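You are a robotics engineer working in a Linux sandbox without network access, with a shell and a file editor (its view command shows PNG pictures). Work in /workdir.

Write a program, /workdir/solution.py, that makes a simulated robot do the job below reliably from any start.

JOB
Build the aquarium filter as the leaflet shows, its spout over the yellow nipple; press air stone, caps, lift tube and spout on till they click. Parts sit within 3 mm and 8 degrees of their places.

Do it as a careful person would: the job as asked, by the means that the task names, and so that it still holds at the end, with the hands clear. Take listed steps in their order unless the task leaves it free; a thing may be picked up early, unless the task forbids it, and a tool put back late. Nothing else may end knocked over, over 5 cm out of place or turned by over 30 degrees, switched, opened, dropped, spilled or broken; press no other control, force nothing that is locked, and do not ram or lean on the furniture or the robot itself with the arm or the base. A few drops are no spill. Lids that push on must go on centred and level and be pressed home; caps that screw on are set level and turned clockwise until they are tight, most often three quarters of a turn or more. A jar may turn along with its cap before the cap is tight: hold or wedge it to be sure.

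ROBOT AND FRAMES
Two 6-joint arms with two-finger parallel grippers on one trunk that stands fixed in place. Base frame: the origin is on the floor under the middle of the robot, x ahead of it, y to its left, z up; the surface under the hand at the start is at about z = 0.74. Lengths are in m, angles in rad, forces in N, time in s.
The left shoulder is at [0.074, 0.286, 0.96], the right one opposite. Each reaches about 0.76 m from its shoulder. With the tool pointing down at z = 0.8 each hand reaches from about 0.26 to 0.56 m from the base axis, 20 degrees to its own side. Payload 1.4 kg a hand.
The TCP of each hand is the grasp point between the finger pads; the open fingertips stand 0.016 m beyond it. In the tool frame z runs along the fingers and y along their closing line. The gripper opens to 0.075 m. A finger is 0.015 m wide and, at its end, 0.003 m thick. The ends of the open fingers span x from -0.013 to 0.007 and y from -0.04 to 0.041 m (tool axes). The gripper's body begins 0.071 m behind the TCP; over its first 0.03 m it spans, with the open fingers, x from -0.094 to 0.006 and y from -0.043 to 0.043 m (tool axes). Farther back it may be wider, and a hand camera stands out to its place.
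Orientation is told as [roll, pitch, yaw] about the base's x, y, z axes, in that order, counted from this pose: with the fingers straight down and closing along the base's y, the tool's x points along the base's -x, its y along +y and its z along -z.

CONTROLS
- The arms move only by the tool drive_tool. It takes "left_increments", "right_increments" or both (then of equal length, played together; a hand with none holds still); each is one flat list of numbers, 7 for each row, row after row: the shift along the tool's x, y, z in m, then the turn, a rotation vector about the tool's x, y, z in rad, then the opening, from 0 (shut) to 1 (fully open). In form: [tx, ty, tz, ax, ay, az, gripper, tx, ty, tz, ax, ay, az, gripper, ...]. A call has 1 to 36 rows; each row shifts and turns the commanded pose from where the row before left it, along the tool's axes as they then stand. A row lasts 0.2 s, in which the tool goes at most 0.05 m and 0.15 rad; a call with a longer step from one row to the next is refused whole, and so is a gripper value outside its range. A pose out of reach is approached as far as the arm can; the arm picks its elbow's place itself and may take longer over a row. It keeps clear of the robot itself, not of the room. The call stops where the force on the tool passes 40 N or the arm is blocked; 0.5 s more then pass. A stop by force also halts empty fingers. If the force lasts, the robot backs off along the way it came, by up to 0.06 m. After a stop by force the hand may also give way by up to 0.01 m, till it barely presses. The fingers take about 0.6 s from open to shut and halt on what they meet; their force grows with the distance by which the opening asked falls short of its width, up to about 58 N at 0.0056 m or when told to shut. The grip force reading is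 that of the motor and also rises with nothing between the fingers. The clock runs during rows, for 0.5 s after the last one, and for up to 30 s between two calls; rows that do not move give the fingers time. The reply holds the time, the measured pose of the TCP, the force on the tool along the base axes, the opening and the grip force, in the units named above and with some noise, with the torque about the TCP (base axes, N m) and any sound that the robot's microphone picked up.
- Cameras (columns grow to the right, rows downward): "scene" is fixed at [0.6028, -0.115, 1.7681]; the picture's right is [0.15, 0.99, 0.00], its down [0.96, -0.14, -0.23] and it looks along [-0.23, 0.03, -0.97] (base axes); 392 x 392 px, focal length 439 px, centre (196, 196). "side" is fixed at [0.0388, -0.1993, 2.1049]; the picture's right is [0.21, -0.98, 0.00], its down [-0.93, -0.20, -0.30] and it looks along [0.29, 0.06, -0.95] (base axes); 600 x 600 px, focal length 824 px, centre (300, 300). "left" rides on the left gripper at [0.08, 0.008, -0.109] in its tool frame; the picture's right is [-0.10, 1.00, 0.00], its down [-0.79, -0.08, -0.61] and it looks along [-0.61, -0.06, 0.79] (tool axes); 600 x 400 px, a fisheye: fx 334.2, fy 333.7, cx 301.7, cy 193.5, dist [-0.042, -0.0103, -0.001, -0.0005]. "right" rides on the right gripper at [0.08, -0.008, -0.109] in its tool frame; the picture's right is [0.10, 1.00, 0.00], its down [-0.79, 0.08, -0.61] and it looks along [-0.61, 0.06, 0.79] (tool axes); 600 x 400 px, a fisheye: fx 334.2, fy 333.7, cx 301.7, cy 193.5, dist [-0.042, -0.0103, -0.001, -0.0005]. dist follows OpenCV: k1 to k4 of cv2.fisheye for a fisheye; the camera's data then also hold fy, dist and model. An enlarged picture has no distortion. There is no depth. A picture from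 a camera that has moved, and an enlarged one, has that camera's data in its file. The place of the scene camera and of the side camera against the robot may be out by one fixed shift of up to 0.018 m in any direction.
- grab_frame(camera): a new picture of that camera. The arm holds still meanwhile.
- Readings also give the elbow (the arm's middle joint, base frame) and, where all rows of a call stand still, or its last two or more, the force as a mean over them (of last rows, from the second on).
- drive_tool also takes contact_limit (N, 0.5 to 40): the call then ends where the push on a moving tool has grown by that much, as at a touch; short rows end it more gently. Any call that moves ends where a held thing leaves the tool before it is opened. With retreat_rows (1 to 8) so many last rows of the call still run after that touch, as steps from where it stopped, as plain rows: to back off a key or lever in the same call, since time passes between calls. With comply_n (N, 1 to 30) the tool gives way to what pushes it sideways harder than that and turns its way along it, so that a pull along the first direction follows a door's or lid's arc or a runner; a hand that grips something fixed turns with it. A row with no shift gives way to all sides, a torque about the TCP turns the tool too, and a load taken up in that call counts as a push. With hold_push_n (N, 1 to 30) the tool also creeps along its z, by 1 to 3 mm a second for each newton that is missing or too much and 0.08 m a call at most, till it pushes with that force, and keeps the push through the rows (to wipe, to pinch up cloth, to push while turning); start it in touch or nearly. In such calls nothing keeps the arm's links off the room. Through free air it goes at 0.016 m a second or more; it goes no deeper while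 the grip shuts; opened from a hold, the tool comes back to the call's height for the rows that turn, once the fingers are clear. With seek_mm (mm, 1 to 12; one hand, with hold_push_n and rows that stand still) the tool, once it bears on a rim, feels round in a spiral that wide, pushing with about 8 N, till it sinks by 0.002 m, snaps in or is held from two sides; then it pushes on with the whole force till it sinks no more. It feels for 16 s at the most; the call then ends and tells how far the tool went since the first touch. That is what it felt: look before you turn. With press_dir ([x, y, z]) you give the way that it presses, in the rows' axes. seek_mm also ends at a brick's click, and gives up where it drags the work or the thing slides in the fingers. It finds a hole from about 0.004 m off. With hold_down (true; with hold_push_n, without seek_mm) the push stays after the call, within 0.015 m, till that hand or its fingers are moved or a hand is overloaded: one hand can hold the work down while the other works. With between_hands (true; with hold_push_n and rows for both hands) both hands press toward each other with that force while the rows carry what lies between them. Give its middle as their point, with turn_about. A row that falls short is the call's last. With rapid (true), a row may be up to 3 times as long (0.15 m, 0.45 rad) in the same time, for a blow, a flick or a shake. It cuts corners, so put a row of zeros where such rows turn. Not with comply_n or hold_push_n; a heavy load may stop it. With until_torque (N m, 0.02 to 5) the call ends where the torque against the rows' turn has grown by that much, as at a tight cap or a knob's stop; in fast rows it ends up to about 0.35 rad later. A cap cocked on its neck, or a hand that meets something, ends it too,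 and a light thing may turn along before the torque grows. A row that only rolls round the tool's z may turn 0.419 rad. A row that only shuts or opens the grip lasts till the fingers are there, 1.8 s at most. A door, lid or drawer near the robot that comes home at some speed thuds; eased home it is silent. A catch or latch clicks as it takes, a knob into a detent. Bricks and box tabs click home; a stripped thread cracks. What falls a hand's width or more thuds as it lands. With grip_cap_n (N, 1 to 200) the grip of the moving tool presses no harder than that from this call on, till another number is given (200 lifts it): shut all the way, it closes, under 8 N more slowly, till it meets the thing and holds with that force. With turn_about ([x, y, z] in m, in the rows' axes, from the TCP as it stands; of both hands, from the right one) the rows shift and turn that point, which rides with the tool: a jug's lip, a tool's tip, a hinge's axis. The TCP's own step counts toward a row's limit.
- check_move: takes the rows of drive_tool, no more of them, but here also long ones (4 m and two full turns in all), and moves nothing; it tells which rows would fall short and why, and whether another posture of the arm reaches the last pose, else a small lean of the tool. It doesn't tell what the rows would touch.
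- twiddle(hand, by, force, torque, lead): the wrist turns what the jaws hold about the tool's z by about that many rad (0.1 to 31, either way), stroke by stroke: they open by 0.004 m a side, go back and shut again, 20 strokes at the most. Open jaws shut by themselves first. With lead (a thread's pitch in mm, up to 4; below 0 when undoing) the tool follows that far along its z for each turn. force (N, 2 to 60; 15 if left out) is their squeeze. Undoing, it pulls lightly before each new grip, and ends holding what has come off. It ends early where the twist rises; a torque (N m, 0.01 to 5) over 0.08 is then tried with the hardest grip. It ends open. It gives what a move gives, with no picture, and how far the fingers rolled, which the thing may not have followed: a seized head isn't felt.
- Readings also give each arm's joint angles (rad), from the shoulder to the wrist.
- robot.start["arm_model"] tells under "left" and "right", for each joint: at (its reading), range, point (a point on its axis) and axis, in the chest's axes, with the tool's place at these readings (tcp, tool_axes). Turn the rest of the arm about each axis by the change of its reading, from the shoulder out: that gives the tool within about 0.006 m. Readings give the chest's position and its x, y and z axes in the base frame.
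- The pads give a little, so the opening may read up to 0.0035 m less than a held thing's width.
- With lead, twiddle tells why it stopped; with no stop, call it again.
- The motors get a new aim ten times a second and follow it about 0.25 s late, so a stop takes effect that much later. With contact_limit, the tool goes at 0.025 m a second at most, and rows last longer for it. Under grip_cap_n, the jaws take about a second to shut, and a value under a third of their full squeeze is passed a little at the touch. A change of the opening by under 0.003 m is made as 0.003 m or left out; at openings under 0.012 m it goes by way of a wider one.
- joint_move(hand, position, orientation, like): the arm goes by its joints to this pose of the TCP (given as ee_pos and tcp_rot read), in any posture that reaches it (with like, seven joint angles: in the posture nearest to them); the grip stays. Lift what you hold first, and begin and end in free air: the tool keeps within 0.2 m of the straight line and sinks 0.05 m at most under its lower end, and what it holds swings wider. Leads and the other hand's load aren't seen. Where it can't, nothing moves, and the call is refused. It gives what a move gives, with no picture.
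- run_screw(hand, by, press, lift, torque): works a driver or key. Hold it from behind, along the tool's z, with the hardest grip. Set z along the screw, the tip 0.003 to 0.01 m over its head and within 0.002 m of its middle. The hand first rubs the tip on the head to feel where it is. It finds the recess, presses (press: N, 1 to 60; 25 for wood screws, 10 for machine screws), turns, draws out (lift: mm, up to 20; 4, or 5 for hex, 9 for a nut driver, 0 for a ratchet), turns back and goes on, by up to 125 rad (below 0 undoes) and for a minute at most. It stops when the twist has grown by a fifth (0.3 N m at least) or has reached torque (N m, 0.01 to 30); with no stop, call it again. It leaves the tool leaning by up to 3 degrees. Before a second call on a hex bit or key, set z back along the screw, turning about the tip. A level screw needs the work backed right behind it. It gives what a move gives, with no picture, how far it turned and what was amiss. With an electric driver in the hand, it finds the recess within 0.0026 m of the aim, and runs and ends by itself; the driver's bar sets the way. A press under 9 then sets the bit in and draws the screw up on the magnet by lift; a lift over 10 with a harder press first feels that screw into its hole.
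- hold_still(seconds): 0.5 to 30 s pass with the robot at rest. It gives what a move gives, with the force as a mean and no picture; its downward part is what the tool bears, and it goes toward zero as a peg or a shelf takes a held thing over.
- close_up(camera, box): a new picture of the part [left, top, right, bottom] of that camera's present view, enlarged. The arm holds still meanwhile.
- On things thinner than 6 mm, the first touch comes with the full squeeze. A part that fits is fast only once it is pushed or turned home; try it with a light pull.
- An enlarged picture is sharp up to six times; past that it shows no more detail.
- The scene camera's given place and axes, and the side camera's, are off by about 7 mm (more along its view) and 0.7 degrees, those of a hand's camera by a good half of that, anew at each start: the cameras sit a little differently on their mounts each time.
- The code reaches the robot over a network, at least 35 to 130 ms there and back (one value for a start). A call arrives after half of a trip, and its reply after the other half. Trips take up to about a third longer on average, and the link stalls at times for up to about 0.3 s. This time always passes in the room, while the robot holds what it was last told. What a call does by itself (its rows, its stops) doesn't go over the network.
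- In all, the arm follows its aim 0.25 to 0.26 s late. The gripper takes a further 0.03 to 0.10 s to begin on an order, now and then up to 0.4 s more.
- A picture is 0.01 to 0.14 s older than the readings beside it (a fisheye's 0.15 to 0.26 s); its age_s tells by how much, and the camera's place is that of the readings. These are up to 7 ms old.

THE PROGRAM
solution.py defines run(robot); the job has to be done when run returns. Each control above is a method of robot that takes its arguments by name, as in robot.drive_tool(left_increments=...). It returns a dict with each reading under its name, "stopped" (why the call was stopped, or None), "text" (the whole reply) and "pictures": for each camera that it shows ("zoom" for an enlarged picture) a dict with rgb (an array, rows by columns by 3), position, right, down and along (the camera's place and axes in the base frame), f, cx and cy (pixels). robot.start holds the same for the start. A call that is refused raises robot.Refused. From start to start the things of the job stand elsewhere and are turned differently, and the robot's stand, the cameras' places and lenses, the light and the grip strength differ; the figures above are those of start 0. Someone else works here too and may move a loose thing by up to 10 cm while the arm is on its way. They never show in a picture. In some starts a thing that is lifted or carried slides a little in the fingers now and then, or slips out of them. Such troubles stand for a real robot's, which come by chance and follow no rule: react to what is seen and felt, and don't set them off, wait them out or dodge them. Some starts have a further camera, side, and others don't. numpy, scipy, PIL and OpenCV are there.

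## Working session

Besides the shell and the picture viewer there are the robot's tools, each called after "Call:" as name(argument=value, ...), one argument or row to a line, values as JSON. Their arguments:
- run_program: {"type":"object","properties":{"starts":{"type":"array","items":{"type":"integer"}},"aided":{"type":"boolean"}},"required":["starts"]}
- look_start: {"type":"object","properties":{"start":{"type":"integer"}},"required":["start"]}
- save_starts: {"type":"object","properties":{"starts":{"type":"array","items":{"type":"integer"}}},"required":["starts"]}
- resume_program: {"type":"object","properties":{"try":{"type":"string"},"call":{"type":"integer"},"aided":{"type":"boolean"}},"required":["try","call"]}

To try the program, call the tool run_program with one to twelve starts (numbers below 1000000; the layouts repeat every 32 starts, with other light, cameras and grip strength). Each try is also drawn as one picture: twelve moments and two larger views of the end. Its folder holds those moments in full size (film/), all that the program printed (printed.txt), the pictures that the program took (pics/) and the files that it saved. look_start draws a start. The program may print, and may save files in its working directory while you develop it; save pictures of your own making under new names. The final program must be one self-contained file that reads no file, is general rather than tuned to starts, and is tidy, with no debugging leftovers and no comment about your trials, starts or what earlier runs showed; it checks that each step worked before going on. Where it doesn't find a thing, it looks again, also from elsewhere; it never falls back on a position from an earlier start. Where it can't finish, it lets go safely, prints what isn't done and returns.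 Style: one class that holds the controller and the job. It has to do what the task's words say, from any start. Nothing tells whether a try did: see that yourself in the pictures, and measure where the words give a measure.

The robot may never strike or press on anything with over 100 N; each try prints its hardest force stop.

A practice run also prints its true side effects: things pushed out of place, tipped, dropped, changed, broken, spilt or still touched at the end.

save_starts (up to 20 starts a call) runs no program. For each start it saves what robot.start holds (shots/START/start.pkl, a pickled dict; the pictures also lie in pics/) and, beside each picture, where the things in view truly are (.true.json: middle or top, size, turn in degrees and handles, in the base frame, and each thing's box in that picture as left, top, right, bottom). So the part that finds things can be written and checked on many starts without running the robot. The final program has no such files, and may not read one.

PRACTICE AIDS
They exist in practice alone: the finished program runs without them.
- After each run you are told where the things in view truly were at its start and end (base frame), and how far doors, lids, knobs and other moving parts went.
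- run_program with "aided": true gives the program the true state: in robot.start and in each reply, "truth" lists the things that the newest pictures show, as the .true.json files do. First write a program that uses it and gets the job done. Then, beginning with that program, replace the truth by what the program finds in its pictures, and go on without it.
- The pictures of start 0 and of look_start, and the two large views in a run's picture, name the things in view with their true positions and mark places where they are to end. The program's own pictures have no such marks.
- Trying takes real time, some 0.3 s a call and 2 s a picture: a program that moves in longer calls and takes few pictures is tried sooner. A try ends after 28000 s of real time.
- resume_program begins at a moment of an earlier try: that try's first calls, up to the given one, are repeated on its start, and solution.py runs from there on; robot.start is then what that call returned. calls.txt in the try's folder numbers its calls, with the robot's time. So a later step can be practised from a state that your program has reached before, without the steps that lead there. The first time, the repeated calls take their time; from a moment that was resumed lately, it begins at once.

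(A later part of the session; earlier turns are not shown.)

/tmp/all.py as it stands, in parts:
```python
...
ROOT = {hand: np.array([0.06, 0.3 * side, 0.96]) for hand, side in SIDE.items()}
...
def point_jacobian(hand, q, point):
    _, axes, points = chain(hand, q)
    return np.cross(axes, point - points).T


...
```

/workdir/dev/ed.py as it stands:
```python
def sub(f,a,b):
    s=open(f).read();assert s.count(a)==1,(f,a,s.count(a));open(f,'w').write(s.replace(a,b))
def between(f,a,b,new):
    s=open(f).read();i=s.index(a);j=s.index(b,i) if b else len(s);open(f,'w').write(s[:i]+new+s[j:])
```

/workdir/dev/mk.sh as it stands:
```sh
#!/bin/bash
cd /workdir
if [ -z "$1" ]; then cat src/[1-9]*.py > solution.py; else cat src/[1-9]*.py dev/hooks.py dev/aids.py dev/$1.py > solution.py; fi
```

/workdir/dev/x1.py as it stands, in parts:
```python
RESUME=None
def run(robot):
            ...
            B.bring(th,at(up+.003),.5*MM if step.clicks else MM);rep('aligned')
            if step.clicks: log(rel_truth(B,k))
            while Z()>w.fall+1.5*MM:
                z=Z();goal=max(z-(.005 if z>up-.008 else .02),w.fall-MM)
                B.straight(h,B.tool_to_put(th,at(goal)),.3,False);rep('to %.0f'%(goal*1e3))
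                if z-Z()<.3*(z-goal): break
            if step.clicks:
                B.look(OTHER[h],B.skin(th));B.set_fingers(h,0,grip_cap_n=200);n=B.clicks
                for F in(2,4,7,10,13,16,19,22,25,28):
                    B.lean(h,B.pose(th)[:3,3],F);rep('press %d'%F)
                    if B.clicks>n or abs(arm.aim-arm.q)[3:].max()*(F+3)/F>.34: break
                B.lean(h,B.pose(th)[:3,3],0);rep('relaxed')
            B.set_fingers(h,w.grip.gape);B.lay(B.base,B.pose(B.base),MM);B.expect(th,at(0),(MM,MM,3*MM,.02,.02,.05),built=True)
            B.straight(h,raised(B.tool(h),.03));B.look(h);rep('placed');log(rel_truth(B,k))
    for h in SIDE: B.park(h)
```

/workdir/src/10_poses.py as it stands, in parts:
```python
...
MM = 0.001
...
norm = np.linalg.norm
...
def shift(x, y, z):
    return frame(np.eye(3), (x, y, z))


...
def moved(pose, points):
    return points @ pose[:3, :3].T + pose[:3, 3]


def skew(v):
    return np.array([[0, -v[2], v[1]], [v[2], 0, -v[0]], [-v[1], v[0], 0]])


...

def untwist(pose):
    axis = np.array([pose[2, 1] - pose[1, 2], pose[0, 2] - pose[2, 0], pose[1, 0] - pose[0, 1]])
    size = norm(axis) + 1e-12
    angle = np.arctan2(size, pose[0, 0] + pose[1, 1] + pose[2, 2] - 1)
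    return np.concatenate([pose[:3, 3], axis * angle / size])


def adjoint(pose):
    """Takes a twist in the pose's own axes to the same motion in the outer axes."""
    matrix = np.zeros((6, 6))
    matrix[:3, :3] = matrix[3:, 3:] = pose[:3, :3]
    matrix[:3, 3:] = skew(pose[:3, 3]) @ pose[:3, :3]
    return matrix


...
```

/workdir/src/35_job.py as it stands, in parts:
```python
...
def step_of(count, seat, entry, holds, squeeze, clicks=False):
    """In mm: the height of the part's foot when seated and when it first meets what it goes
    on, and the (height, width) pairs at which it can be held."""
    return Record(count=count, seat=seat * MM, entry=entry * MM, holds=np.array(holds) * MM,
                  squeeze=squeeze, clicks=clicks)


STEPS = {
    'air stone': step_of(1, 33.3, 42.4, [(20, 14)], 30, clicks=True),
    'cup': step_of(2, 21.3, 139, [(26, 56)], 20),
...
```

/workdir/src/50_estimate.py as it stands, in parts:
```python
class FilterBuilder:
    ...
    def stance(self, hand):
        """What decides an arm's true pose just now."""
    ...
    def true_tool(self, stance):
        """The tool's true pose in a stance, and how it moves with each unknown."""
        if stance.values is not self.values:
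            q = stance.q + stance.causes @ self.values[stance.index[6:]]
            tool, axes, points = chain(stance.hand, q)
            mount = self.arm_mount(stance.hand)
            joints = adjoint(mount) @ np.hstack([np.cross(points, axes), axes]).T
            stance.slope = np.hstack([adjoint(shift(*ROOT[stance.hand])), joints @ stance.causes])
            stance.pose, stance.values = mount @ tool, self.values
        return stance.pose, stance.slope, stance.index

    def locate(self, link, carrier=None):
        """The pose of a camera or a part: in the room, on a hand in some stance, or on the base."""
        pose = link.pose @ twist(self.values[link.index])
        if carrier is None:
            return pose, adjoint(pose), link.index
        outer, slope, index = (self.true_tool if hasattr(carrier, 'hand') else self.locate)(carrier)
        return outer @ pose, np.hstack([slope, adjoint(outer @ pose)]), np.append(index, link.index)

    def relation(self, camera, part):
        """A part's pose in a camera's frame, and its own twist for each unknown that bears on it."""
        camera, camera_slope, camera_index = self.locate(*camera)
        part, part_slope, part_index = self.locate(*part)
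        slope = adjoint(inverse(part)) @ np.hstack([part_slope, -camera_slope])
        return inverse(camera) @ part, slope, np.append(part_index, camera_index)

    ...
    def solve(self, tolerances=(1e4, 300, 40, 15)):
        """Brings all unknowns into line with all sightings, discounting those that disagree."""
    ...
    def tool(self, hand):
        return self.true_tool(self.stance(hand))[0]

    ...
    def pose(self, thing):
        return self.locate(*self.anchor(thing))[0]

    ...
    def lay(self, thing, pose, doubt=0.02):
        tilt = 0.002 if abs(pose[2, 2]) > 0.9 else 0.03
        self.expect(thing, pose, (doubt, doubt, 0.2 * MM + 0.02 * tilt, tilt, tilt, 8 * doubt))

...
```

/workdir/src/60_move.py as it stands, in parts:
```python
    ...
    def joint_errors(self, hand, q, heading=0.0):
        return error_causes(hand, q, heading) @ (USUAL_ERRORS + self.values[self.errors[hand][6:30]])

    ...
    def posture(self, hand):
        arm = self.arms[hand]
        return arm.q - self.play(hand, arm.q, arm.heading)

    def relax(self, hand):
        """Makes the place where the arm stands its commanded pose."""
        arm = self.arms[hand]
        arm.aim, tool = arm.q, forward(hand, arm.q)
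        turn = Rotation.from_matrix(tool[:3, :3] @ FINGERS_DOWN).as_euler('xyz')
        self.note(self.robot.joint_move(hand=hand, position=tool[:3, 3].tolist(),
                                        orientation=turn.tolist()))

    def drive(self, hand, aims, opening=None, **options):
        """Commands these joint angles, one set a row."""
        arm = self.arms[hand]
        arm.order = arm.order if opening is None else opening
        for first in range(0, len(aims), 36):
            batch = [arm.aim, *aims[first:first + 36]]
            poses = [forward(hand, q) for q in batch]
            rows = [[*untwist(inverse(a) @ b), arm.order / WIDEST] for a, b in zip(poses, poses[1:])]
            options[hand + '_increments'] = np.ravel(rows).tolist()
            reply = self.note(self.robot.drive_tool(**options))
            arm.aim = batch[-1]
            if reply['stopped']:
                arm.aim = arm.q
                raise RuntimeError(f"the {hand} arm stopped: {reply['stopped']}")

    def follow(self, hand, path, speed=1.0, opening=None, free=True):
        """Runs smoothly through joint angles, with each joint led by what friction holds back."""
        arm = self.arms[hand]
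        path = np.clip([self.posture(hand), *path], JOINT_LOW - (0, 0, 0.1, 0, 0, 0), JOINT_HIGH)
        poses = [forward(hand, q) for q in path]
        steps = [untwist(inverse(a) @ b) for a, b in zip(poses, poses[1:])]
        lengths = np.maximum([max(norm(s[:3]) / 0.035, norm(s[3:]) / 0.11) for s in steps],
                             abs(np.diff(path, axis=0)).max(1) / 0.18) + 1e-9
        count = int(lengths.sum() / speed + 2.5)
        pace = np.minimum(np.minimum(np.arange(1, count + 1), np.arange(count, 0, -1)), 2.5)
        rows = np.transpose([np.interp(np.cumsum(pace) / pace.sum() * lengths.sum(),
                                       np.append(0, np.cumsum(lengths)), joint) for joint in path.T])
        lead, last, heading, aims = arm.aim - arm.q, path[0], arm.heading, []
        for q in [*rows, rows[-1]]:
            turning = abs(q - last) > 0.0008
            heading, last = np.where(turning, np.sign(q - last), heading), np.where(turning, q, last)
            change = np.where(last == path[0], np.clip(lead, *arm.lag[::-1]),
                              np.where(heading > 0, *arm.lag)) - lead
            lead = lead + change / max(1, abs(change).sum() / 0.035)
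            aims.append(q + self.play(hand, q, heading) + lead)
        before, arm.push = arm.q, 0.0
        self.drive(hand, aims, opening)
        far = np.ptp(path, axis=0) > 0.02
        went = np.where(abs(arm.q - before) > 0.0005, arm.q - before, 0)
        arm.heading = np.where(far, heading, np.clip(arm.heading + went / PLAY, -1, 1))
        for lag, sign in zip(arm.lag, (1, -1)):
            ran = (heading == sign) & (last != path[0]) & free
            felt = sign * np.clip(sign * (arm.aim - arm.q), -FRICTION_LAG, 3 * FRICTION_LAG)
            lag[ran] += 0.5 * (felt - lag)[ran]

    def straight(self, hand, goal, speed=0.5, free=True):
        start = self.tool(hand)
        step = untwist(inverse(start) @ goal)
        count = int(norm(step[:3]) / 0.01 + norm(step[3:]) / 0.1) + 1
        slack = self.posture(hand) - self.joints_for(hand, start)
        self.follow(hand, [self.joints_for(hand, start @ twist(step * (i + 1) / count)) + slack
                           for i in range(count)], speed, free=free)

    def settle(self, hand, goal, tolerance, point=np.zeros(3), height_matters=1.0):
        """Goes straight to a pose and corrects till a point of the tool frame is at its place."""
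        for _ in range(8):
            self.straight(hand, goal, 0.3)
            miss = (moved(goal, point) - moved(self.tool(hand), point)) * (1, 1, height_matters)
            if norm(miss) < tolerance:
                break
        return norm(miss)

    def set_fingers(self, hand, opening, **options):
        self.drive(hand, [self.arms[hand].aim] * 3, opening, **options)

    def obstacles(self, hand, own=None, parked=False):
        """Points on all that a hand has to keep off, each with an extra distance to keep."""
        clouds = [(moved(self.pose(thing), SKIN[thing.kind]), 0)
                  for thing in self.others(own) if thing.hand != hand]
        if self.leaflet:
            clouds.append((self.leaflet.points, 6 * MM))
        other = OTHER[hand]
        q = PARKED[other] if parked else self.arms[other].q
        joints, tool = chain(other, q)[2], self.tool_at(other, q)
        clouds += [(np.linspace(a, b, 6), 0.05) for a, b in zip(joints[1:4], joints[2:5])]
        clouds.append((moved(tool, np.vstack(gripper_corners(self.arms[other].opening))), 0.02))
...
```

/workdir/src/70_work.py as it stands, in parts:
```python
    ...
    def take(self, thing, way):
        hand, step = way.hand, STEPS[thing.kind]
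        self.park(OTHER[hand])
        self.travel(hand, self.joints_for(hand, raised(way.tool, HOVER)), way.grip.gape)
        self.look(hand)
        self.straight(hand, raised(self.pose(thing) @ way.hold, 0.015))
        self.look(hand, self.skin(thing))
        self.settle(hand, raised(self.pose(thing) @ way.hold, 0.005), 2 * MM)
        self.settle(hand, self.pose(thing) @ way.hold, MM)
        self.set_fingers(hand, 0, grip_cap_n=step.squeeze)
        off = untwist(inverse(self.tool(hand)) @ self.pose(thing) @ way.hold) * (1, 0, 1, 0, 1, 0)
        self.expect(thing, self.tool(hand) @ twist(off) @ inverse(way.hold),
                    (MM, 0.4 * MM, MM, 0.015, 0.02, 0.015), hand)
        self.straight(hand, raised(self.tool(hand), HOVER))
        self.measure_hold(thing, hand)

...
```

Call:
run_program(
  starts=[0],
  aided=true,
)

```text
start 0: the program crashed; ended at 85 s after 74 calls; force stops 0; side effects: none; picture: runs/013_start0/film.png
truly, at the start (base frame, m): green media cup middle [0.549, 0.071, 0.758], turned -92.0 degrees; ceramic filter ring middle [0.341, 0.164, 0.752], turned 55.0 degrees; green cup lid middle [0.599, 0.232, 0.747], turned -97.0 degrees; coarse black sponge middle [0.383, -0.101, 0.757], turned -92.0 degrees; fine blue sponge middle [0.465, 0.075, 0.752], turned -55.0 degrees; green media cup middle [0.36, -0.417, 0.758], turned -64.0 degrees; ceramic filter ring middle [0.593, -0.179, 0.752], turned -88.0 degrees; green cup lid middle [0.27, 0.076, 0.747], turned -74.0 degrees; coarse black sponge middle [0.315, -0.214, 0.757], turned 158.0 degrees; fine blue sponge middle [0.333, -0.306, 0.752], turned -83.0 degrees; black end cap middle [0.36, 0.028, 0.748], turned -26.0 degrees; black end cap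 middle [0.584, -0.241, 0.748], turned -56.0 degrees; blue air stone middle [0.405, -0.324, 0.747], turned 0.0 degrees; clear lift tube middle [0.49, -0.309, 0.755], turned -75.0 degrees; green outlet spout middle [0.575, -0.345, 0.755], turned 158.0 degrees; weighted filter base middle [0.48, -0.11, 0.81], turned -90.0 degrees
truly, at the end (base frame, m): green media cup middle [0.549, 0.071, 0.758], turned -92.0 degrees; ceramic filter ring middle [0.341, 0.164, 0.752], turned 55.0 degrees; green cup lid middle [0.599, 0.232, 0.747], turned -97.0 degrees; coarse black sponge middle [0.383, -0.101, 0.757], turned -92.0 degrees; fine blue sponge middle [0.465, 0.075, 0.752], turned -55.0 degrees; green media cup middle [0.36, -0.417, 0.758], turned -64.0 degrees; ceramic filter ring middle [0.593, -0.179, 0.752], turned -88.0 degrees; green cup lid middle [0.27, 0.076, 0.747], turned -74.0 degrees; coarse black sponge middle [0.315, -0.214, 0.757], turned 158.0 degrees; fine blue sponge middle [0.333, -0.306, 0.752], turned -83.0 degrees; black end cap middle [0.36, 0.028, 0.748], turned -26.0 degrees; black end cap middle [0.584, -0.241, 0.748], turned -56.0 degrees; blue air stone middle [0.405, -0.324, 0.747], turned 0.0 degrees; clear lift tube middle [0.49, -0.309, 0.755], turned -75.0 degrees; green outlet spout middle [0.575, -0.345, 0.755], turned 158.0 degrees; weighted filter base middle [0.48, -0.11, 0.81], turned -90.0 degrees
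Traceback (most recent call last):
  File "solution.py", line 1507, in run
    B.drive(h,[q0+(-1)**k*a*FRICTION_LAG for k,a in enumerate(np.linspace(2.2,.5,n)) for _ in range(rep_)]+[q0]);rep('dither%d'%rep_)
    ~~~~~~~^^^^^^^^^^^^^^^^^^^^^^^^^^^^^^^^^^^^^^^^^^^^^^^^^^^^^^^^^^^^^^^^^^^^^^^^^^^^^^^^^^^^^^^^^^^^^^^^^^^^^
  File "solution.py", line 1076, in drive
    reply = self.note(self.robot.drive_tool(**options))
                      ~~~~~~~~~~~~~~~~~~~~~^^^^^^^^^^^
  File "solution.py", line 1429, in f
    r=getattr(s.r,n)(**k);CALLS[0]+=1;CALLS[1]+=bool(r.get('pictures'))
Refused: row 1 steps farther than a row can; nothing moved
```

```bash
cd /workdir; d=$(ls -d runs/* | tail -1); cat $d/log.txt | cut -c1-190
```

```text
[4 p0 5s] arrive aim [  7.  12. -10.  -6.   7.   6.] q [ 4.  5. -1.  4.  1. -2.] [-1.2  1.  -1.8]
[5 p0 6s] hold aim [  7.  12. -10.  -6.   7.   6.] q [ 4.  5. -1.  4.  1. -2.] [-1.2  1.  -1.8]
[6 p0 6s] hold aim [  7.  12. -10.  -6.   7.   6.] q [ 4.  5. -1.  4.  1. -2.] [-1.2  1.  -1.8]
[7 p0 7s] hold aim [  7.  12. -10.  -6.   7.   6.] q [ 4.  5. -1.  4.  1. -2.] [-1.2  1.  -1.8]
[8 p0 8s] zero aim [  7.  12. -10.  -6.   7.   6.] q [ 4.  5. -1.  4.  1. -2.] [-1.2  1.  -1.8]
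[9 p0 8s] zero aim [  7.  12. -10.  -6.   7.   6.] q [ 4.  5. -1.  4.  1. -2.] [-1.2  1.  -1.8]
[10 p0 9s] zero aim [  7.  12. -10.  -6.   7.   6.] q [ 4.  5. -1.  4.  1. -2.] [-1.2  1.  -1.8]
[11 p0 9s] zero aim [  7.  12. -10.  -6.   7.   6.] q [ 4.  5. -1.  4.  1. -2.] [-1.2  1.  -1.8]
[12 p0 10s] zero aim [  7.  12. -10.  -6.   7.   6.] q [ 4.  5. -1.  4.  1. -2.] [-1.2  1.  -1.8]
[36 p0 20s] ramp 0 
 [[ 6.6  6.1  6.5 10.  11.7 12.3 13.  15.6 16.8 16.8 16.7 16.7 16.2 16.2 14.4 13.8 11.2 12.1 11.9 11.8  9.6  9.6  9.6  7.4]
 [ 3.5  5.7  5.9  4.8  5.2  5.3  5.3  5.1  5.3  5.3  5.2  5.2  5.2  5.2  4.4  5.2  5.1  5.   5.4  6.4  6.5  6.5  6.5  6.1]
 [ 0.9 -3.9 -3.8 -3.2 -2.8 -2.9 -3.  -4.1 -4.  -4.  -3.8 -3.8 -3.9 -3.9 -3.5 -4.2 -3.8 -3.8 -4.6 -6.2 -5.1 -5.1 -5.1 -5.2]
 [ 1.6  1.7  1.7  2.   2.   2.   1.8  1.8  1.8  1.8  0.1  0.1 -0.  -0.  -1.1 -0.3 -1.8 -4.8 -3.8 -2.8 -3.8 -3.8 -3.8 -3.6]]
[60 p0 32s] ramp 1 
 [[  7.4   7.6   6.5   4.9   4.8   4.9   5.1   4.    4.9   4.8   5.    4.9   5.    5.2   4.9   3.4   4.    3.8   3.8   3.3   3.1   3.    3.1   3.5]
 [  7.    6.8  10.   14.5  17.1  17.3  22.2  24.4  28.1  27.7  27.9  27.5  27.9  26.5  27.1  27.2  26.3  26.2  26.2  24.9  23.7  23.7  23.5  17.1]
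 [ -5.9  -6.   -6.  -10.  -10.6 -10.8 -11.2 -11.1 -11.8 -11.2 -10.2 -10.3 -10.2  -8.1  -9.5  -9.5  -8.1  -8.   -8.   -7.1  -8.3  -8.8  -8.6  -8. ]
 [ -2.9  -2.9  -3.   -3.3  -2.6  -2.9  -3.4  -5.3  -5.9  -7.   -9.2  -8.9  -9.2 -10.4  -9.2  -8.1  -9.3  -9.2  -9.2  -8.7 -10.1  -7.6  -5.3  -7.1]]
[62 p0 34s] dither1 aim [0. 0. 0. 0. 0. 0.] q [-1.  9. -4. -0. -2. -3.] [ 0.8  0.1 -2.4]
[64 p0 37s] dither1 aim [0. 0. 0. 0. 0. 0.] q [ 0. -1.  9. -2.  1. -0.] [-1.7 -0.9 -1.8]
[66 p0 39s] dither1 aim [0. 0. 0. 0. 0. 0.] q [ 3. -2.  2.  6.  1.  2.] [-2.1  0.6  0.1]
[68 p0 41s] dither1 aim [0. 0. 0. 0. 0. 0.] q [ 5.  2.  4. -0.  1.  4.] [-1.6  1.6 -1.7]
[70 p0 44s] dither1 aim [0. 0. 0. 0. 0. 0.] q [ 1.  2. -2.  3.  1.  2.] [-0.5  0.1 -0.5]
[72 p0 47s] dither2 aim [0. 0. 0. 0. 0. 0.] q [-1. -1. 10. -7.  1.  0.] [-0.7 -0.8 -2.1]
```

```bash
cd /workdir && python3 - <<'E'
exec(open('/workdir/dev/ed.py').read())
sub('src/10_poses.py','def untwist','''def twist_slope(x):
    """The motion, in the outer axes, that a small change of a twist's numbers makes."""
    slope = np.eye(6)
    slope[3:, 3:] += skew(x[3:]) / 2 + skew(x[3:]) @ skew(x[3:]) / 6
    slope[:3, 3:] = skew(x[:3]) @ slope[3:, 3:]
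    return slope


def untwist''')
f='src/50_estimate.py'
sub(f,"""            stance.slope = np.hstack([adjoint(shift(*ROOT[stance.hand])), joints @ stance.causes])
""","""            root = adjoint(shift(*ROOT[stance.hand])) @ twist_slope(self.values[stance.index[:6]])
            stance.slope = np.hstack([root, joints @ stance.causes])
""")
between(f,"        if carrier is None:","    def relation","""        own = adjoint(link.pose) @ twist_slope(self.values[link.index])
        if carrier is None:
            return pose, own, link.index
        outer, slope, index = (self.true_tool if hasattr(carrier, 'hand') else self.locate)(carrier)
        return outer @ pose, np.hstack([slope, adjoint(outer) @ own]), np.append(index, link.index)

""")
f='src/60_move.py'
sub(f,"""np.where(last == path[0], np.clip(lead, *arm.lag[::-1]),
                              np.where(heading > 0, *arm.lag)) - lead""","""np.where(last == path[0], arm.lag.mean(0), np.where(heading > 0, *arm.lag)) - lead""")
between(f,"    def settle","    def set_fingers",'''    def settle(self, hand, goal, tolerance, point=np.zeros(3), height_matters=1.0):
        """Goes straight to a pose and corrects till a point of the tool frame is at its place.

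        The wrist makes the small corrections where it can, as it sticks less than the arm.
        """
        weights = np.array([1, 1, height_matters])
        self.straight(hand, goal, 0.3)
        for attempt in range(12):
            place, q = moved(self.tool(hand), point), self.posture(hand)
            miss = (moved(goal, point) - place) * weights
            if norm(miss) < tolerance * (1 + attempt / 8):
                break
            slope = weights[:, None] * point_jacobian(hand, q + self.joint_errors(hand, q), place)
            slope[:, :3] = 0
            turn = np.linalg.solve(slope.T @ slope + 0.03 ** 2 * np.eye(6), slope.T @ miss)
            if norm(turn) < 0.02 and norm(miss - slope @ turn) < 0.8 * tolerance * (1 + attempt / 8):
                self.follow(hand, [q + 0.9 * turn])
            else:
                self.straight(hand, goal, 0.3)
        return norm(miss)

''')
sub(f,"lag[ran] += 0.5 * (felt - lag)[ran]","lag[ran] += 0.35 * (felt - lag)[ran]")
f='src/35_job.py'
between(f,"    'air stone': step_of","SKIN =","""    'air stone': step_of(1, 34.8, 42.4, [(20, 14)], 30, clicks=True),
    'cup': step_of(2, 21.6, 139, [(26, 56)], 20),
    'ring': step_of(2, 25.6, 139, [(17, 46)], 20),
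    'lid': step_of(2, 51.6, 139, [(10, 56)], 20),
    'black sponge': step_of(2, 65.6, 139, [(23, 56)], None),
    'blue sponge': step_of(2, 100.6, 139, [(15, 56)], None),
    'cap': step_of(2, 127.6, 139, [(8.5, 26.4)], 30, clicks=True),
    'lift tube': step_of(1, 21.6, 63.3, [(128, 25), (100, 25), (65, 25), (30, 25)], 40,
                         clicks=True),
    'spout': step_of(1, 152.6, 166.6, [(26, 32.4)], 40, clicks=True),
}
""")
sub('src/70_work.py',"self.set_fingers(hand, 0, grip_cap_n=step.squeeze)","self.set_fingers(hand, 0 if step.squeeze else way.grip.width - 2.6 * MM,\n                         grip_cap_n=step.squeeze or 200)")
sub('dev/x1.py',"RESUME=None","RESUME='/workdir/runs/012_start0/ck_blac1.pkl'")
sub('dev/x1.py',"B.lay(B.base,B.pose(B.base),MM)","B.lay(B.base,B.pose(B.base),2*MM)")
sub('dev/x1.py',"for F in(2,4,7,10,13,16,19,22,25,28)","for F in(4,10,15,19,22,25,28)")
E
dev/mk.sh x1
```

```text
(no output)
```

Call:
resume_program(
  try="012_start0",
  call=323,
  aided=true,
)

```text
start 0: the program crashed; ended at 560 s after 35 calls; force stops 0; side effects: sf coarse2 is still touched; picture: runs/014_start0/film.png
truly, at the start (base frame, m): green media cup middle [0.549, 0.071, 0.758], turned -92.0 degrees; ceramic filter ring middle [0.341, 0.164, 0.752], turned 55.0 degrees; green cup lid middle [0.599, 0.232, 0.747], turned -97.0 degrees; coarse black sponge middle [0.383, -0.101, 0.757], turned -92.0 degrees; fine blue sponge middle [0.465, 0.075, 0.752], turned -55.0 degrees; green media cup middle [0.36, -0.417, 0.758], turned -64.0 degrees; ceramic filter ring middle [0.593, -0.179, 0.752], turned -88.0 degrees; green cup lid middle [0.27, 0.076, 0.747], turned -74.0 degrees; coarse black sponge middle [0.315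, -0.214, 0.757], turned 158.0 degrees; fine blue sponge middle [0.333, -0.306, 0.752], turned -83.0 degrees; black end cap middle [0.36, 0.028, 0.748], turned -26.0 degrees; black end cap middle [0.584, -0.241, 0.748], turned -56.0 degrees; blue air stone middle [0.405, -0.324, 0.747], turned 0.0 degrees; clear lift tube middle [0.49, -0.309, 0.755], turned -75.0 degrees; green outlet spout middle [0.575, -0.345, 0.755], turned 158.0 degrees; weighted filter base middle [0.48, -0.11, 0.81], turned -90.0 degrees
truly, at the end (base frame, m): green media cup middle [0.479, -0.048, 0.78], turned -118.0 degrees; ceramic filter ring middle [0.479, -0.047, 0.778], turned 27.0 degrees; green cup lid middle [0.48, -0.047, 0.799], turned -119.0 degrees; coarse black sponge middle [0.48, -0.047, 0.823], turned -78.0 degrees; fine blue sponge middle [0.465, 0.075, 0.752], turned -55.0 degrees; green media cup middle [0.474, -0.166, 0.78], turned -54.0 degrees; ceramic filter ring middle [0.475, -0.167, 0.778], turned -103.0 degrees; green cup lid middle [0.475, -0.167, 0.799], turned -125.0 degrees; coarse black sponge middle [0.315, -0.214, 0.758], turned 157.0 degrees; fine blue sponge middle [0.333, -0.306, 0.752], turned -83.0 degrees; black end cap middle [0.36, 0.028, 0.748], turned -26.0 degrees; black end cap middle [0.584, -0.241, 0.748], turned -56.0 degrees; blue air stone middle [0.477, -0.107, 0.79], turned 141.0 degrees; clear lift tube middle [0.49, -0.309, 0.755], turned -75.0 degrees; green outlet spout middle [0.575, -0.345, 0.755], turned 158.0 degrees; weighted filter base middle [0.477, -0.107, 0.81], turned -93.0 degrees
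Traceback (most recent call last):
  File "solution.py", line 1532, in run
    m=B.plan(th,B.seat(k,side));log('PLAN',k,m.cost,m.take.hand,m.rest is not None,'tilts',np.degrees(np.arccos([-m.take.tool[2,2],-m.leave.tool[2,2]])),getattr(m.leave,'fall',0));B.take(th,m.take);log('width',B.arms[m.take.hand].opening)
                                                                                                                                                                                    ~~~~~~^^^^^^^^^^^
  File "solution.py", line 1390, in take
    self.set_fingers(hand, 0 if step.squeeze else way.grip.width - 2.6 * MM,
    ~~~~~~~~~~~~~~~~^^^^^^^^^^^^^^^^^^^^^^^^^^^^^^^^^^^^^^^^^^^^^^^^^^^^^^^^
  File "solution.py", line 1151, in set_fingers
    self.drive(hand, [self.arms[hand].aim] * 3, opening, **options)
    ~~~~~~~~~~^^^^^^^^^^^^^^^^^^^^^^^^^^^^^^^^^^^^^^^^^^^^^^^^^^^^^
  File "solution.py", line 1090, in drive
    raise RuntimeError(f"the {hand} arm stopped: {reply['stopped']}")
RuntimeError: the right arm stopped: stopped in row 3 (right hand): the held thing left the tool; the commanded pose is now the measured one
```

```bash
cd /workdir; d=$(ls -d runs/* | tail -1); echo $d; grep settle $d/log.txt | awk '{printf "%s/%s/%s ", $6,$8,$10}'; sed -n '1,/CHECKPOINT lift/p' $d/log.txt | grep -E "PLAN|width|placed|array|TEXT|aligned|own" | cut -c1-150;  sed -n '/CHECKPOINT lift/,$p' $d/log.txt | cut -c1-200
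```

```text
runs/014_start0
2.0/1.9/1 1.0/0.8/1 1.5/1.2/1 1.0/0.2/1 2.0/1.4/1 1.0/0.6/3 [323 p95 415s] PLAN black sponge 0.5950384102446387 right False tilts [35.  35.1] 0.0
[332 p98 434s] width 0.0533
[336 p100 443s]     own [ 0.  -0.7 80.9] tilt [-0.   0.1] F [-0.1 -0.5  1.4] w 0.0533
[337 p100 445s]     aligned [ 0.2  0.1 76.5] tilt [-0.  -0.1] F [ 0.2 -0.6  1. ] w 0.0533
[348 p101 489s]     placed [ 0.6 -0.2 -0.2] tilt [0.1 0.1] F [ 1.7  1.4 -3. ] w 0.0744
[349 p102 489s] ([(array([ 3., 60., 83.]), 0, [0.806, 0.841])], array([ 477., -107.,  740.]))
[349 p102 493s] PLAN black sponge 0.5921999976308906 right False tilts [15. 15.] 0.0
[358 p104 507s]    TEXT drive_tool stopped in row 3 (right hand): the held thing left the tool; the commanded pose is now the measured one ['stopped i
```

```bash
cd /workdir && python3 - <<'E'
exec(open('/workdir/dev/ed.py').read())
f='src/60_move.py'
sub(f,'''"""Commands these joint angles, one set a row."""''','''"""Commands these joint angles, one set a row; False if a loose grip cut the move short."""''')
sub(f,'''                arm.aim = arm.q
                raise RuntimeError(f"the {hand} arm stopped: {reply['stopped']}")
''','''                self.relax(hand)
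                if 'left the tool' in reply['stopped']:
                    return False
                raise RuntimeError(f"the {hand} arm {reply['stopped']}")
        return True
''')
sub(f,"opening=None, free=True):","opening=None, free=True, restarts=12):")
sub(f,'''        self.drive(hand, aims, opening)
''','''        if not self.drive(hand, aims, opening):
            rest = path[min(norm(path - arm.q, axis=1).argmin() + 1, len(path) - 1):]
            if not restarts:
                raise RuntimeError(f'the {hand} hand keeps losing its grip')
            return self.follow(hand, rest, speed, opening, free, restarts - 1)
''')
sub(f,'''        self.drive(hand, [self.arms[hand].aim] * 3, opening, **options)
''','''        for _ in range(4):
            if self.drive(hand, [self.arms[hand].aim] * 3, opening, **options):
                break
''')
E
dev/mk.sh x1
```

```text
(no output)
```

Call:
resume_program(
  try="012_start0",
  call=323,
  aided=true,
)

```text
start 0: the program ran to its end; ended at 946 s after 285 calls; force stops 0; side effects: none; picture: runs/015_start0/film.png
truly, at the start (base frame, m): green media cup middle [0.549, 0.071, 0.758], turned -92.0 degrees; ceramic filter ring middle [0.341, 0.164, 0.752], turned 55.0 degrees; green cup lid middle [0.599, 0.232, 0.747], turned -97.0 degrees; coarse black sponge middle [0.383, -0.101, 0.757], turned -92.0 degrees; fine blue sponge middle [0.465, 0.075, 0.752], turned -55.0 degrees; green media cup middle [0.36, -0.417, 0.758], turned -64.0 degrees; ceramic filter ring middle [0.593, -0.179, 0.752], turned -88.0 degrees; green cup lid middle [0.27, 0.076, 0.747], turned -74.0 degrees; coarse black sponge middle [0.315, -0.214, 0.757], turned 158.0 degrees; fine blue sponge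 middle [0.333, -0.306, 0.752], turned -83.0 degrees; black end cap middle [0.36, 0.028, 0.748], turned -26.0 degrees; black end cap middle [0.584, -0.241, 0.748], turned -56.0 degrees; blue air stone middle [0.405, -0.324, 0.747], turned 0.0 degrees; clear lift tube middle [0.49, -0.309, 0.755], turned -75.0 degrees; green outlet spout middle [0.575, -0.345, 0.755], turned 158.0 degrees; weighted filter base middle [0.48, -0.11, 0.81], turned -90.0 degrees
truly, at the end (base frame, m): green media cup middle [0.479, -0.048, 0.78], turned -118.0 degrees; green cup lid middle [0.479, -0.047, 0.799], turned -119.0 degrees; coarse black sponge middle [0.48, -0.047, 0.823], turned -78.0 degrees; fine blue sponge middle [0.479, -0.047, 0.853], turned -68.0 degrees; green media cup middle [0.474, -0.166, 0.78], turned -54.0 degrees; green cup lid middle [0.475, -0.167, 0.799], turned -125.0 degrees; coarse black sponge middle [0.474, -0.167, 0.823], turned 153.0 degrees; fine blue sponge middle [0.474, -0.167, 0.853], turned -74.0 degrees; black end cap middle [0.48, -0.047, 0.876], turned -54.0 degrees; black end cap middle [0.474, -0.167, 0.876], turned -30.0 degrees; blue air stone middle [0.477, -0.107, 0.79], turned 141.0 degrees; clear lift tube middle [0.477, -0.107, 0.835], turned -170.0 degrees; green outlet spout middle [0.467, -0.107, 0.915], turned -92.0 degrees; lavender soap middle [0.35, 0.405, 0.75], turned -86.0 degrees; marigold seed box middle [0.45, 0.405, 0.749], turned -86.0 degrees
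truly, parts that move: red mailer right front ear turns from 90 (shut) to 0 (open) degrees: -0 at the start, -0 to -0 on the way, -0 at the end; red mailer right inner wall turns from 90 (shut) to 0 (open) degrees: 0 at the start, 0 to 0 on the way, 0 at the end
```

```bash
cd /workdir; d=$(ls -d runs/* | tail -1); echo $d; grep settle $d/log.txt | awk '{printf "%s/%s/%s ", $6,$8,$10}'; sed -n '1,/CHECKPOINT lift/p' $d/log.txt | grep -E "PLAN|width|placed|array|TEXT|aligned" | cut -c1-150;  sed -n '/CHECKPOINT lift/,$p' $d/log.txt | cut -c1-220
```

```text
runs/015_start0
2.0/1.5/1 1.0/0.8/2 1.5/0.7/2 1.0/0.8/2 2.0/1.1/2 1.0/0.7/3 1.5/0.8/1 1.0/0.6/1 2.0/1.0/1 1.0/0.7/2 1.5/1.8/3 1.0/1.2/3 2.0/1.9/1 1.0/0.7/3 1.5/1.2/1 1.0/0.7/3 2.0/1.1/1 1.0/0.4/3 1.5/0.3/1 0.5/0.8/9 2.0/1.3/2 1.0/1.6/8 1.5/1.0/1 0.5/0.4/2 2.0/1.3/1 1.0/1.3/4 1.5/0.7/3 0.5/0.1/5 2.0/1.2/1 1.0/1.1/3 1.5/0.9/1 0.5/0.5/3 [323 p95 7s] PLAN black sponge 0.5950384102446387 right False tilts [35.  35.1] 0.0
[333 p98 26s] width 0.0533
[340 p100 41s]     aligned [-0.6 -0.5 76.1] tilt [ 0.3 -0.3] F [ 0.2  0.2 -1.1] w 0.0533
[348 p100 65s]    TEXT drive_tool stopped in row 3 (right hand): the held thing left the tool; the commanded pose is now the measured one ['stopped in
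[354 p101 95s]     placed [ 0.3 -0.2 -0.1] tilt [ 0.1 -0. ] F [-0.7 -0.2 -2.5] w 0.0744
[355 p102 95s] ([(array([ 3., 60., 83.]), 0, [0.806, 0.841])], array([ 477., -107.,  740.]))
[355 p102 100s] PLAN black sponge 0.5921239193268837 right False tilts [15. 15.] 0.0
[367 p105 118s] width 0.0533
[372 p107 129s]     aligned [ 0.3  0.3 77.8] tilt [-0.1 -0.1] F [3.1 0.8 0.6] w 0.0533
[382 p108 167s]     placed [-0.9 -0.2  0.1] tilt [-0.1 -0. ] F [ 0.4  0.1 -2.7] w 0.0744
[383 p109 168s] ([(array([ 3., 60., 83.]), 0, [0.806, 0.841]), (array([ -3., -60.,  83.]), 0, [0.806, 0.841])], array([ 477., -107.,  740.]))
[383 p109 171s] PLAN blue sponge 1.0472335532275339 right False tilts [34.9 35. ] 0.004
[391 p111 184s]    TEXT drive_tool stopped in row 2 (right hand): the held thing left the tool; the commanded pose is now the measured one ['stopped i
[395 p112 189s] width 0.0523
[404 p114 205s]     aligned [-1.1  0.2 42.8] tilt [ 0.3 -0.2] F [-2.  -2.  -0.8] w 0.0523
[410 p115 218s]     placed [-0.1 -0.1  0.1] tilt [0.1 0.1] F [-0.5  0.3 -2.4] w 0.0744
[411 p116 219s] ([(array([  2.,  60., 113.]), 0, [0.841, 0.866])], array([ 477., -107.,  740.]))
[411 p116 223s] PLAN blue sponge 1.0060397479197798 right False tilts [15. 15.] 0.008
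[420 p118 235s]    TEXT drive_tool stopped in row 3 (right hand): the held thing left the tool; the commanded pose is now the measured one ['stopped i
[424 p119 241s] width 0.0533
[431 p121 256s]     aligned [-0.6 -0.2 42.6] tilt [-0.2  0.6] F [-0.2  0.  -1.2] w 0.0533
[439 p122 296s]     placed [-0.8  0.1  0.5] tilt [0.  0.1] F [-0.3 -0.7 -1.5] w 0.0744
[440 p123 297s] ([(array([  2.,  60., 113.]), 0, [0.841, 0.866]), (array([ -3., -60., 113.]), 0, [0.841, 0.866])], array([ 477., -107.,  740.]))
[440 p123 298s] PLAN cap 1.9921650936321087 right False tilts [15. 15.] 0.0
[451 p126 314s] width 0.0257
[467 p130 352s]     aligned [ 0.6  0.1 15.9] tilt [-0.1 -0. ] F [ 0.9 -0.1  0.2] w 0.0257
[468 p131 352s] ([(array([  4.,  61., 152.]), 1, [0.883, 0.901])], array([ 477., -107.,  740.]))
[478 p132 429s]    TEXT drive_tool None ['heard: snap']
[482 p133 450s]     placed [ 0.1  0.1 -0.6] tilt [-0.2  0.1] F [-6.6 -3.9 -2.3] w 0.0445
[483 p134 451s] ([(array([  3.,  60., 136.]), 0, [0.868, 0.885])], array([ 477., -107.,  740.]))
[483 p134 452s] PLAN cap 2.015390851774511 right False tilts [15. 15.] 0.0
[501 p137 476s] width 0.026
[510 p141 503s]     aligned [-0.4  0.  13.8] tilt [ 0.3 -0.3] F [-3.4 -0.5 -2. ] w 0.0260
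[511 p142 503s] ([(array([  3.,  60., 136.]), 0, [0.868, 0.885]), (array([ -3., -59., 150.]), 0, [0.881, 0.899])], array([ 477., -107.,  740.]))
[521 p143 592s]    TEXT drive_tool None ['heard: snap']
[525 p144 611s]     placed [-0.   0.3 -0.2] tilt [ 0.  -0.1] F [-0.7 -1.1 -2.5] w 0.0447
[526 p145 612s] ([(array([  3.,  60., 136.]), 0, [0.868, 0.885]), (array([ -3., -60., 136.]), 0, [0.868, 0.885])], array([ 477., -107.,  740.]))
[526 p145 612s] CHECKPOINT lift0
[526 p145 616s] PLAN lift tube 2.748782668265993 right False tilts [16.5 75. ] 0.0
[529 p146 627s] look right [ 2.8  2.7 -1.8] 
[531 p147 629s] look right [-0.8 -0.2  0.2] lift:0.71/49%/20 spou:0.79/64%/8
[532 p147 631s]   settle tol 2.0 miss 1.3 in 1
[536 p147 634s]   settle tol 1.0 miss 1.3 in 4
[539 p148 639s] look right [-0.1 -0.5 -0.2] *lift:0.73/35%/1 spou:0.79/94%/2
[539 p148 639s] width 0.0247
[541 p149 658s] look right [-0.2 -0.8  1.2] +cap:0.46/100%/9 *lift:0.55/38%/3
[541 p149 658s]     hover [-6.1 -0.8 50.6] tilt [1.1 0.5] F [-5.8 -2.   0.3] w 0.0247
[544 p149 661s]   settle tol 1.5 miss 0.7 in 3
[545 p150 662s] look right [-0.2 -0.4 -1.1] +cap:0.32/43%/105 *lift:0.71/35%/8
[545 p150 663s]     own [-1.6 -1.  46. ] tilt [0.8 0.4] F [-1.2 -1.1 -0.3] w 0.0247
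[547 p151 668s] look left [-0.   0.6 -0.3] +lid:0.28/38%/2 +cap:0.42/100%/1 +cap:0.33/95%/3 +air :0.18/46%/2 *lift:0.56/48%/1 base:0.70/32%/7
[548 p152 670s] look left [-0.5 -0.1 -0.6] +lid:0.41/38%/6 +cap:0.24/100%/4 +cap:0.28/94%/17 *lift:0.53/43%/7 base:0.50/19%/18
[548 p152 670s]     other [-1.8 -1.1 46.4] tilt [1.3 0.6] F [-0.4 -0.8  0.8] w 0.0247
[553 p152 678s]   settle tol 0.5 miss 0.1 in 5
[553 p152 678s]     aligned [-0.1  0.2 44.6] tilt [-0.3 -0.2] F [ 1.   0.  -1.9] w 0.0247
[554 p153 679s] ([(array([ -1.,   0., 140.]), 1, [0.807, 0.953])], array([ 477., -107.,  740.]))
[555 p153 680s]     to 40 [ 0.2  1.5 40.9] tilt [-0.  -0.2] F [-2.7 -0.1  0.3] w 0.0247
[556 p153 682s]     to 36 [-1.7 -1.3 33.9] tilt [0.2 0.2] F [-3.1 -0.9  2.2] w 0.0247
[557 p153 684s]     to 29 [-1.6 -0.8 27.8] tilt [0.2 0.1] F [0.7 1.2 2. ] w 0.0247
[558 p153 690s]     to 8 [-0.5  0.2  8.8] tilt [ 0. -0.] F [ 0.9 -0.3  2. ] w 0.0247
[559 p153 703s]     to -1 [ 1.  -0.4  1. ] tilt [-0.2 -0.1] F [-0.4  0.5  3.3] w 0.0247
[560 p154 706s] look left [0.1 0.1 0.2] +cap:0.26/100%/10 +cap:0.20/46%/9 *lift:0.53/48%/9 base:0.56/19%/16
[562 p154 732s]     press 4 [-0.3 -0.2  0.9] tilt [-0.4  0.1] F [3.  0.2 0.7] w 0.0244
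[563 p154 742s]     press 10 [ 1.4 -0.9  2.5] tilt [-0.6  0.5] F [ 0.3 -0.9  8.2] w 0.0244
[564 p154 752s]     press 15 [ 0.7 -4.   3.1] tilt [-0.5  0.8] F [ 0.   0.5 13.3] w 0.0244
[565 p154 769s]     relaxed [-1.  -0.6  0.4] tilt [-0.7 -0. ] F [-1.2  0.   1.5] w 0.0244
[568 p155 781s] look right [-0.1  0.7  0.5] +cap:0.47/87%/15
[568 p155 781s]     placed [-0.  -0.4 -0.8] tilt [-0.2  0. ] F [-0.8  0.3 -3. ] w 0.0424
[569 p156 782s] ([(array([ 0.,  0., 96.]), 0, [0.763, 0.908])], array([ 477., -107.,  740.]))
[569 p156 782s] CHECKPOINT spou0
[569 p156 782s] PLAN spout 6.686418240337318 right False tilts [26.2 65.1] 0.0
[572 p157 794s] look right [ 0.1 -1.4 -0.9] 
[574 p158 797s] look right [-0.7 -1.2 -1.3] spou:0.75/100%/2
[575 p158 798s]   settle tol 2.0 miss 1.2 in 1
[578 p158 800s]   settle tol 1.0 miss 1.1 in 3
[581 p159 806s] look right [0.5 2.2 1.7] *spou:0.69/79%/0
[581 p159 806s] width 0.0517
[583 p160 817s] look right [ 0.1 -0.3 -0.4] +lift:0.49/85%/2 *spou:0.82/80%/1
[583 p160 817s]     hover [ 1.9  3.6 28.3] tilt [0.8 0.7] F [ 1.  -0.3  1.7] w 0.0517
[584 p160 819s]   settle tol 1.5 miss 0.9 in 1
[585 p161 821s] look right [-0.3  0.7 -0.1] *spou:0.67/80%/0
[585 p161 821s]     own [-0.   1.1 19.8] tilt [0.1 0.5] F [0.  1.3 1.2] w 0.0517
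[587 p162 831s] look left [ 0.3 -0.4  0.7] +cap:0.42/100%/2 +cap:0.46/38%/1 *spou:0.81/88%/3
[588 p163 833s] look left [-0.1 -0.   0.1] +cap:0.33/36%/29 +lift:0.37/24%/248 *spou:0.76/88%/26
[588 p163 833s]     other [ 0.   1.5 19.4] tilt [0.  0.7] F [-0.2  0.   2.1] w 0.0517
[591 p163 838s]   settle tol 0.5 miss 0.5 in 3
[591 p163 838s]     aligned [-0.1  0.5 16.5] tilt [-0.  -0.1] F [-3.2  1.   0. ] w 0.0517
[592 p164 839s] ([(array([-10.,   0., 190.]), 0, [0.909, 0.951])], array([ 477., -107.,  740.]))
[593 p164 844s]     to 11 [-0.2  0.2 10.1] tilt [ 0.3 -0.5] F [-3.3  1.8  1.2] w 0.0517
[594 p164 852s]     to 5 [1.1 0.2 5.6] tilt [-0.1 -0.1] F [ 1.  -0.9  1.8] w 0.0517
[595 p164 864s]     to -1 [1.4 0.9 3.8] tilt [-0.6 -0.8] F [ 0.3 -0.8  1.7] w 0.0517
[596 p165 867s] look left [ 0.   0.1 -0.1] *spou:0.77/87%/24
[598 p165 895s]     press 4 [-0.3  3.4  5.4] tilt [-0.7 -1.8] F [ 5.3 -1.8  3.5] w 0.0515
[599 p165 908s]     press 10 [-0.3  2.9  6.4] tilt [-0.9 -2. ] F [ 3.3 -0.4 10.5] w 0.0515
[600 p165 920s]     press 15 [0.6 2.5 8.4] tilt [-1.6 -2.3] F [ 3.5  0.2 14.5] w 0.0515
[601 p165 934s]    TEXT drive_tool None ['heard: snap, snap']
[601 p165 934s]     press 19 [-0.2  2.   8. ] tilt [-0.7 -2.4] F [ 3.4  1.9 18.5] w 0.0515
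[602 p165 955s]     relaxed [-0.1  1.2  1.3] tilt [-0.6 -1.5] F [2.6 0.6 0.8] w 0.0515
[605 p166 963s] look right [ 0.2 -0.8  0.4] +lift:0.48/58%/1
[605 p166 963s]     placed [-0.3  0.1  1.5] tilt [ 0.2 -0. ] F [-0.2  1.2 -1.9] w 0.0705
[606 p167 964s] ([(array([-10.,   0., 175.]), 0, [0.894, 0.936])], array([ 477., -107.,  740.]))
```

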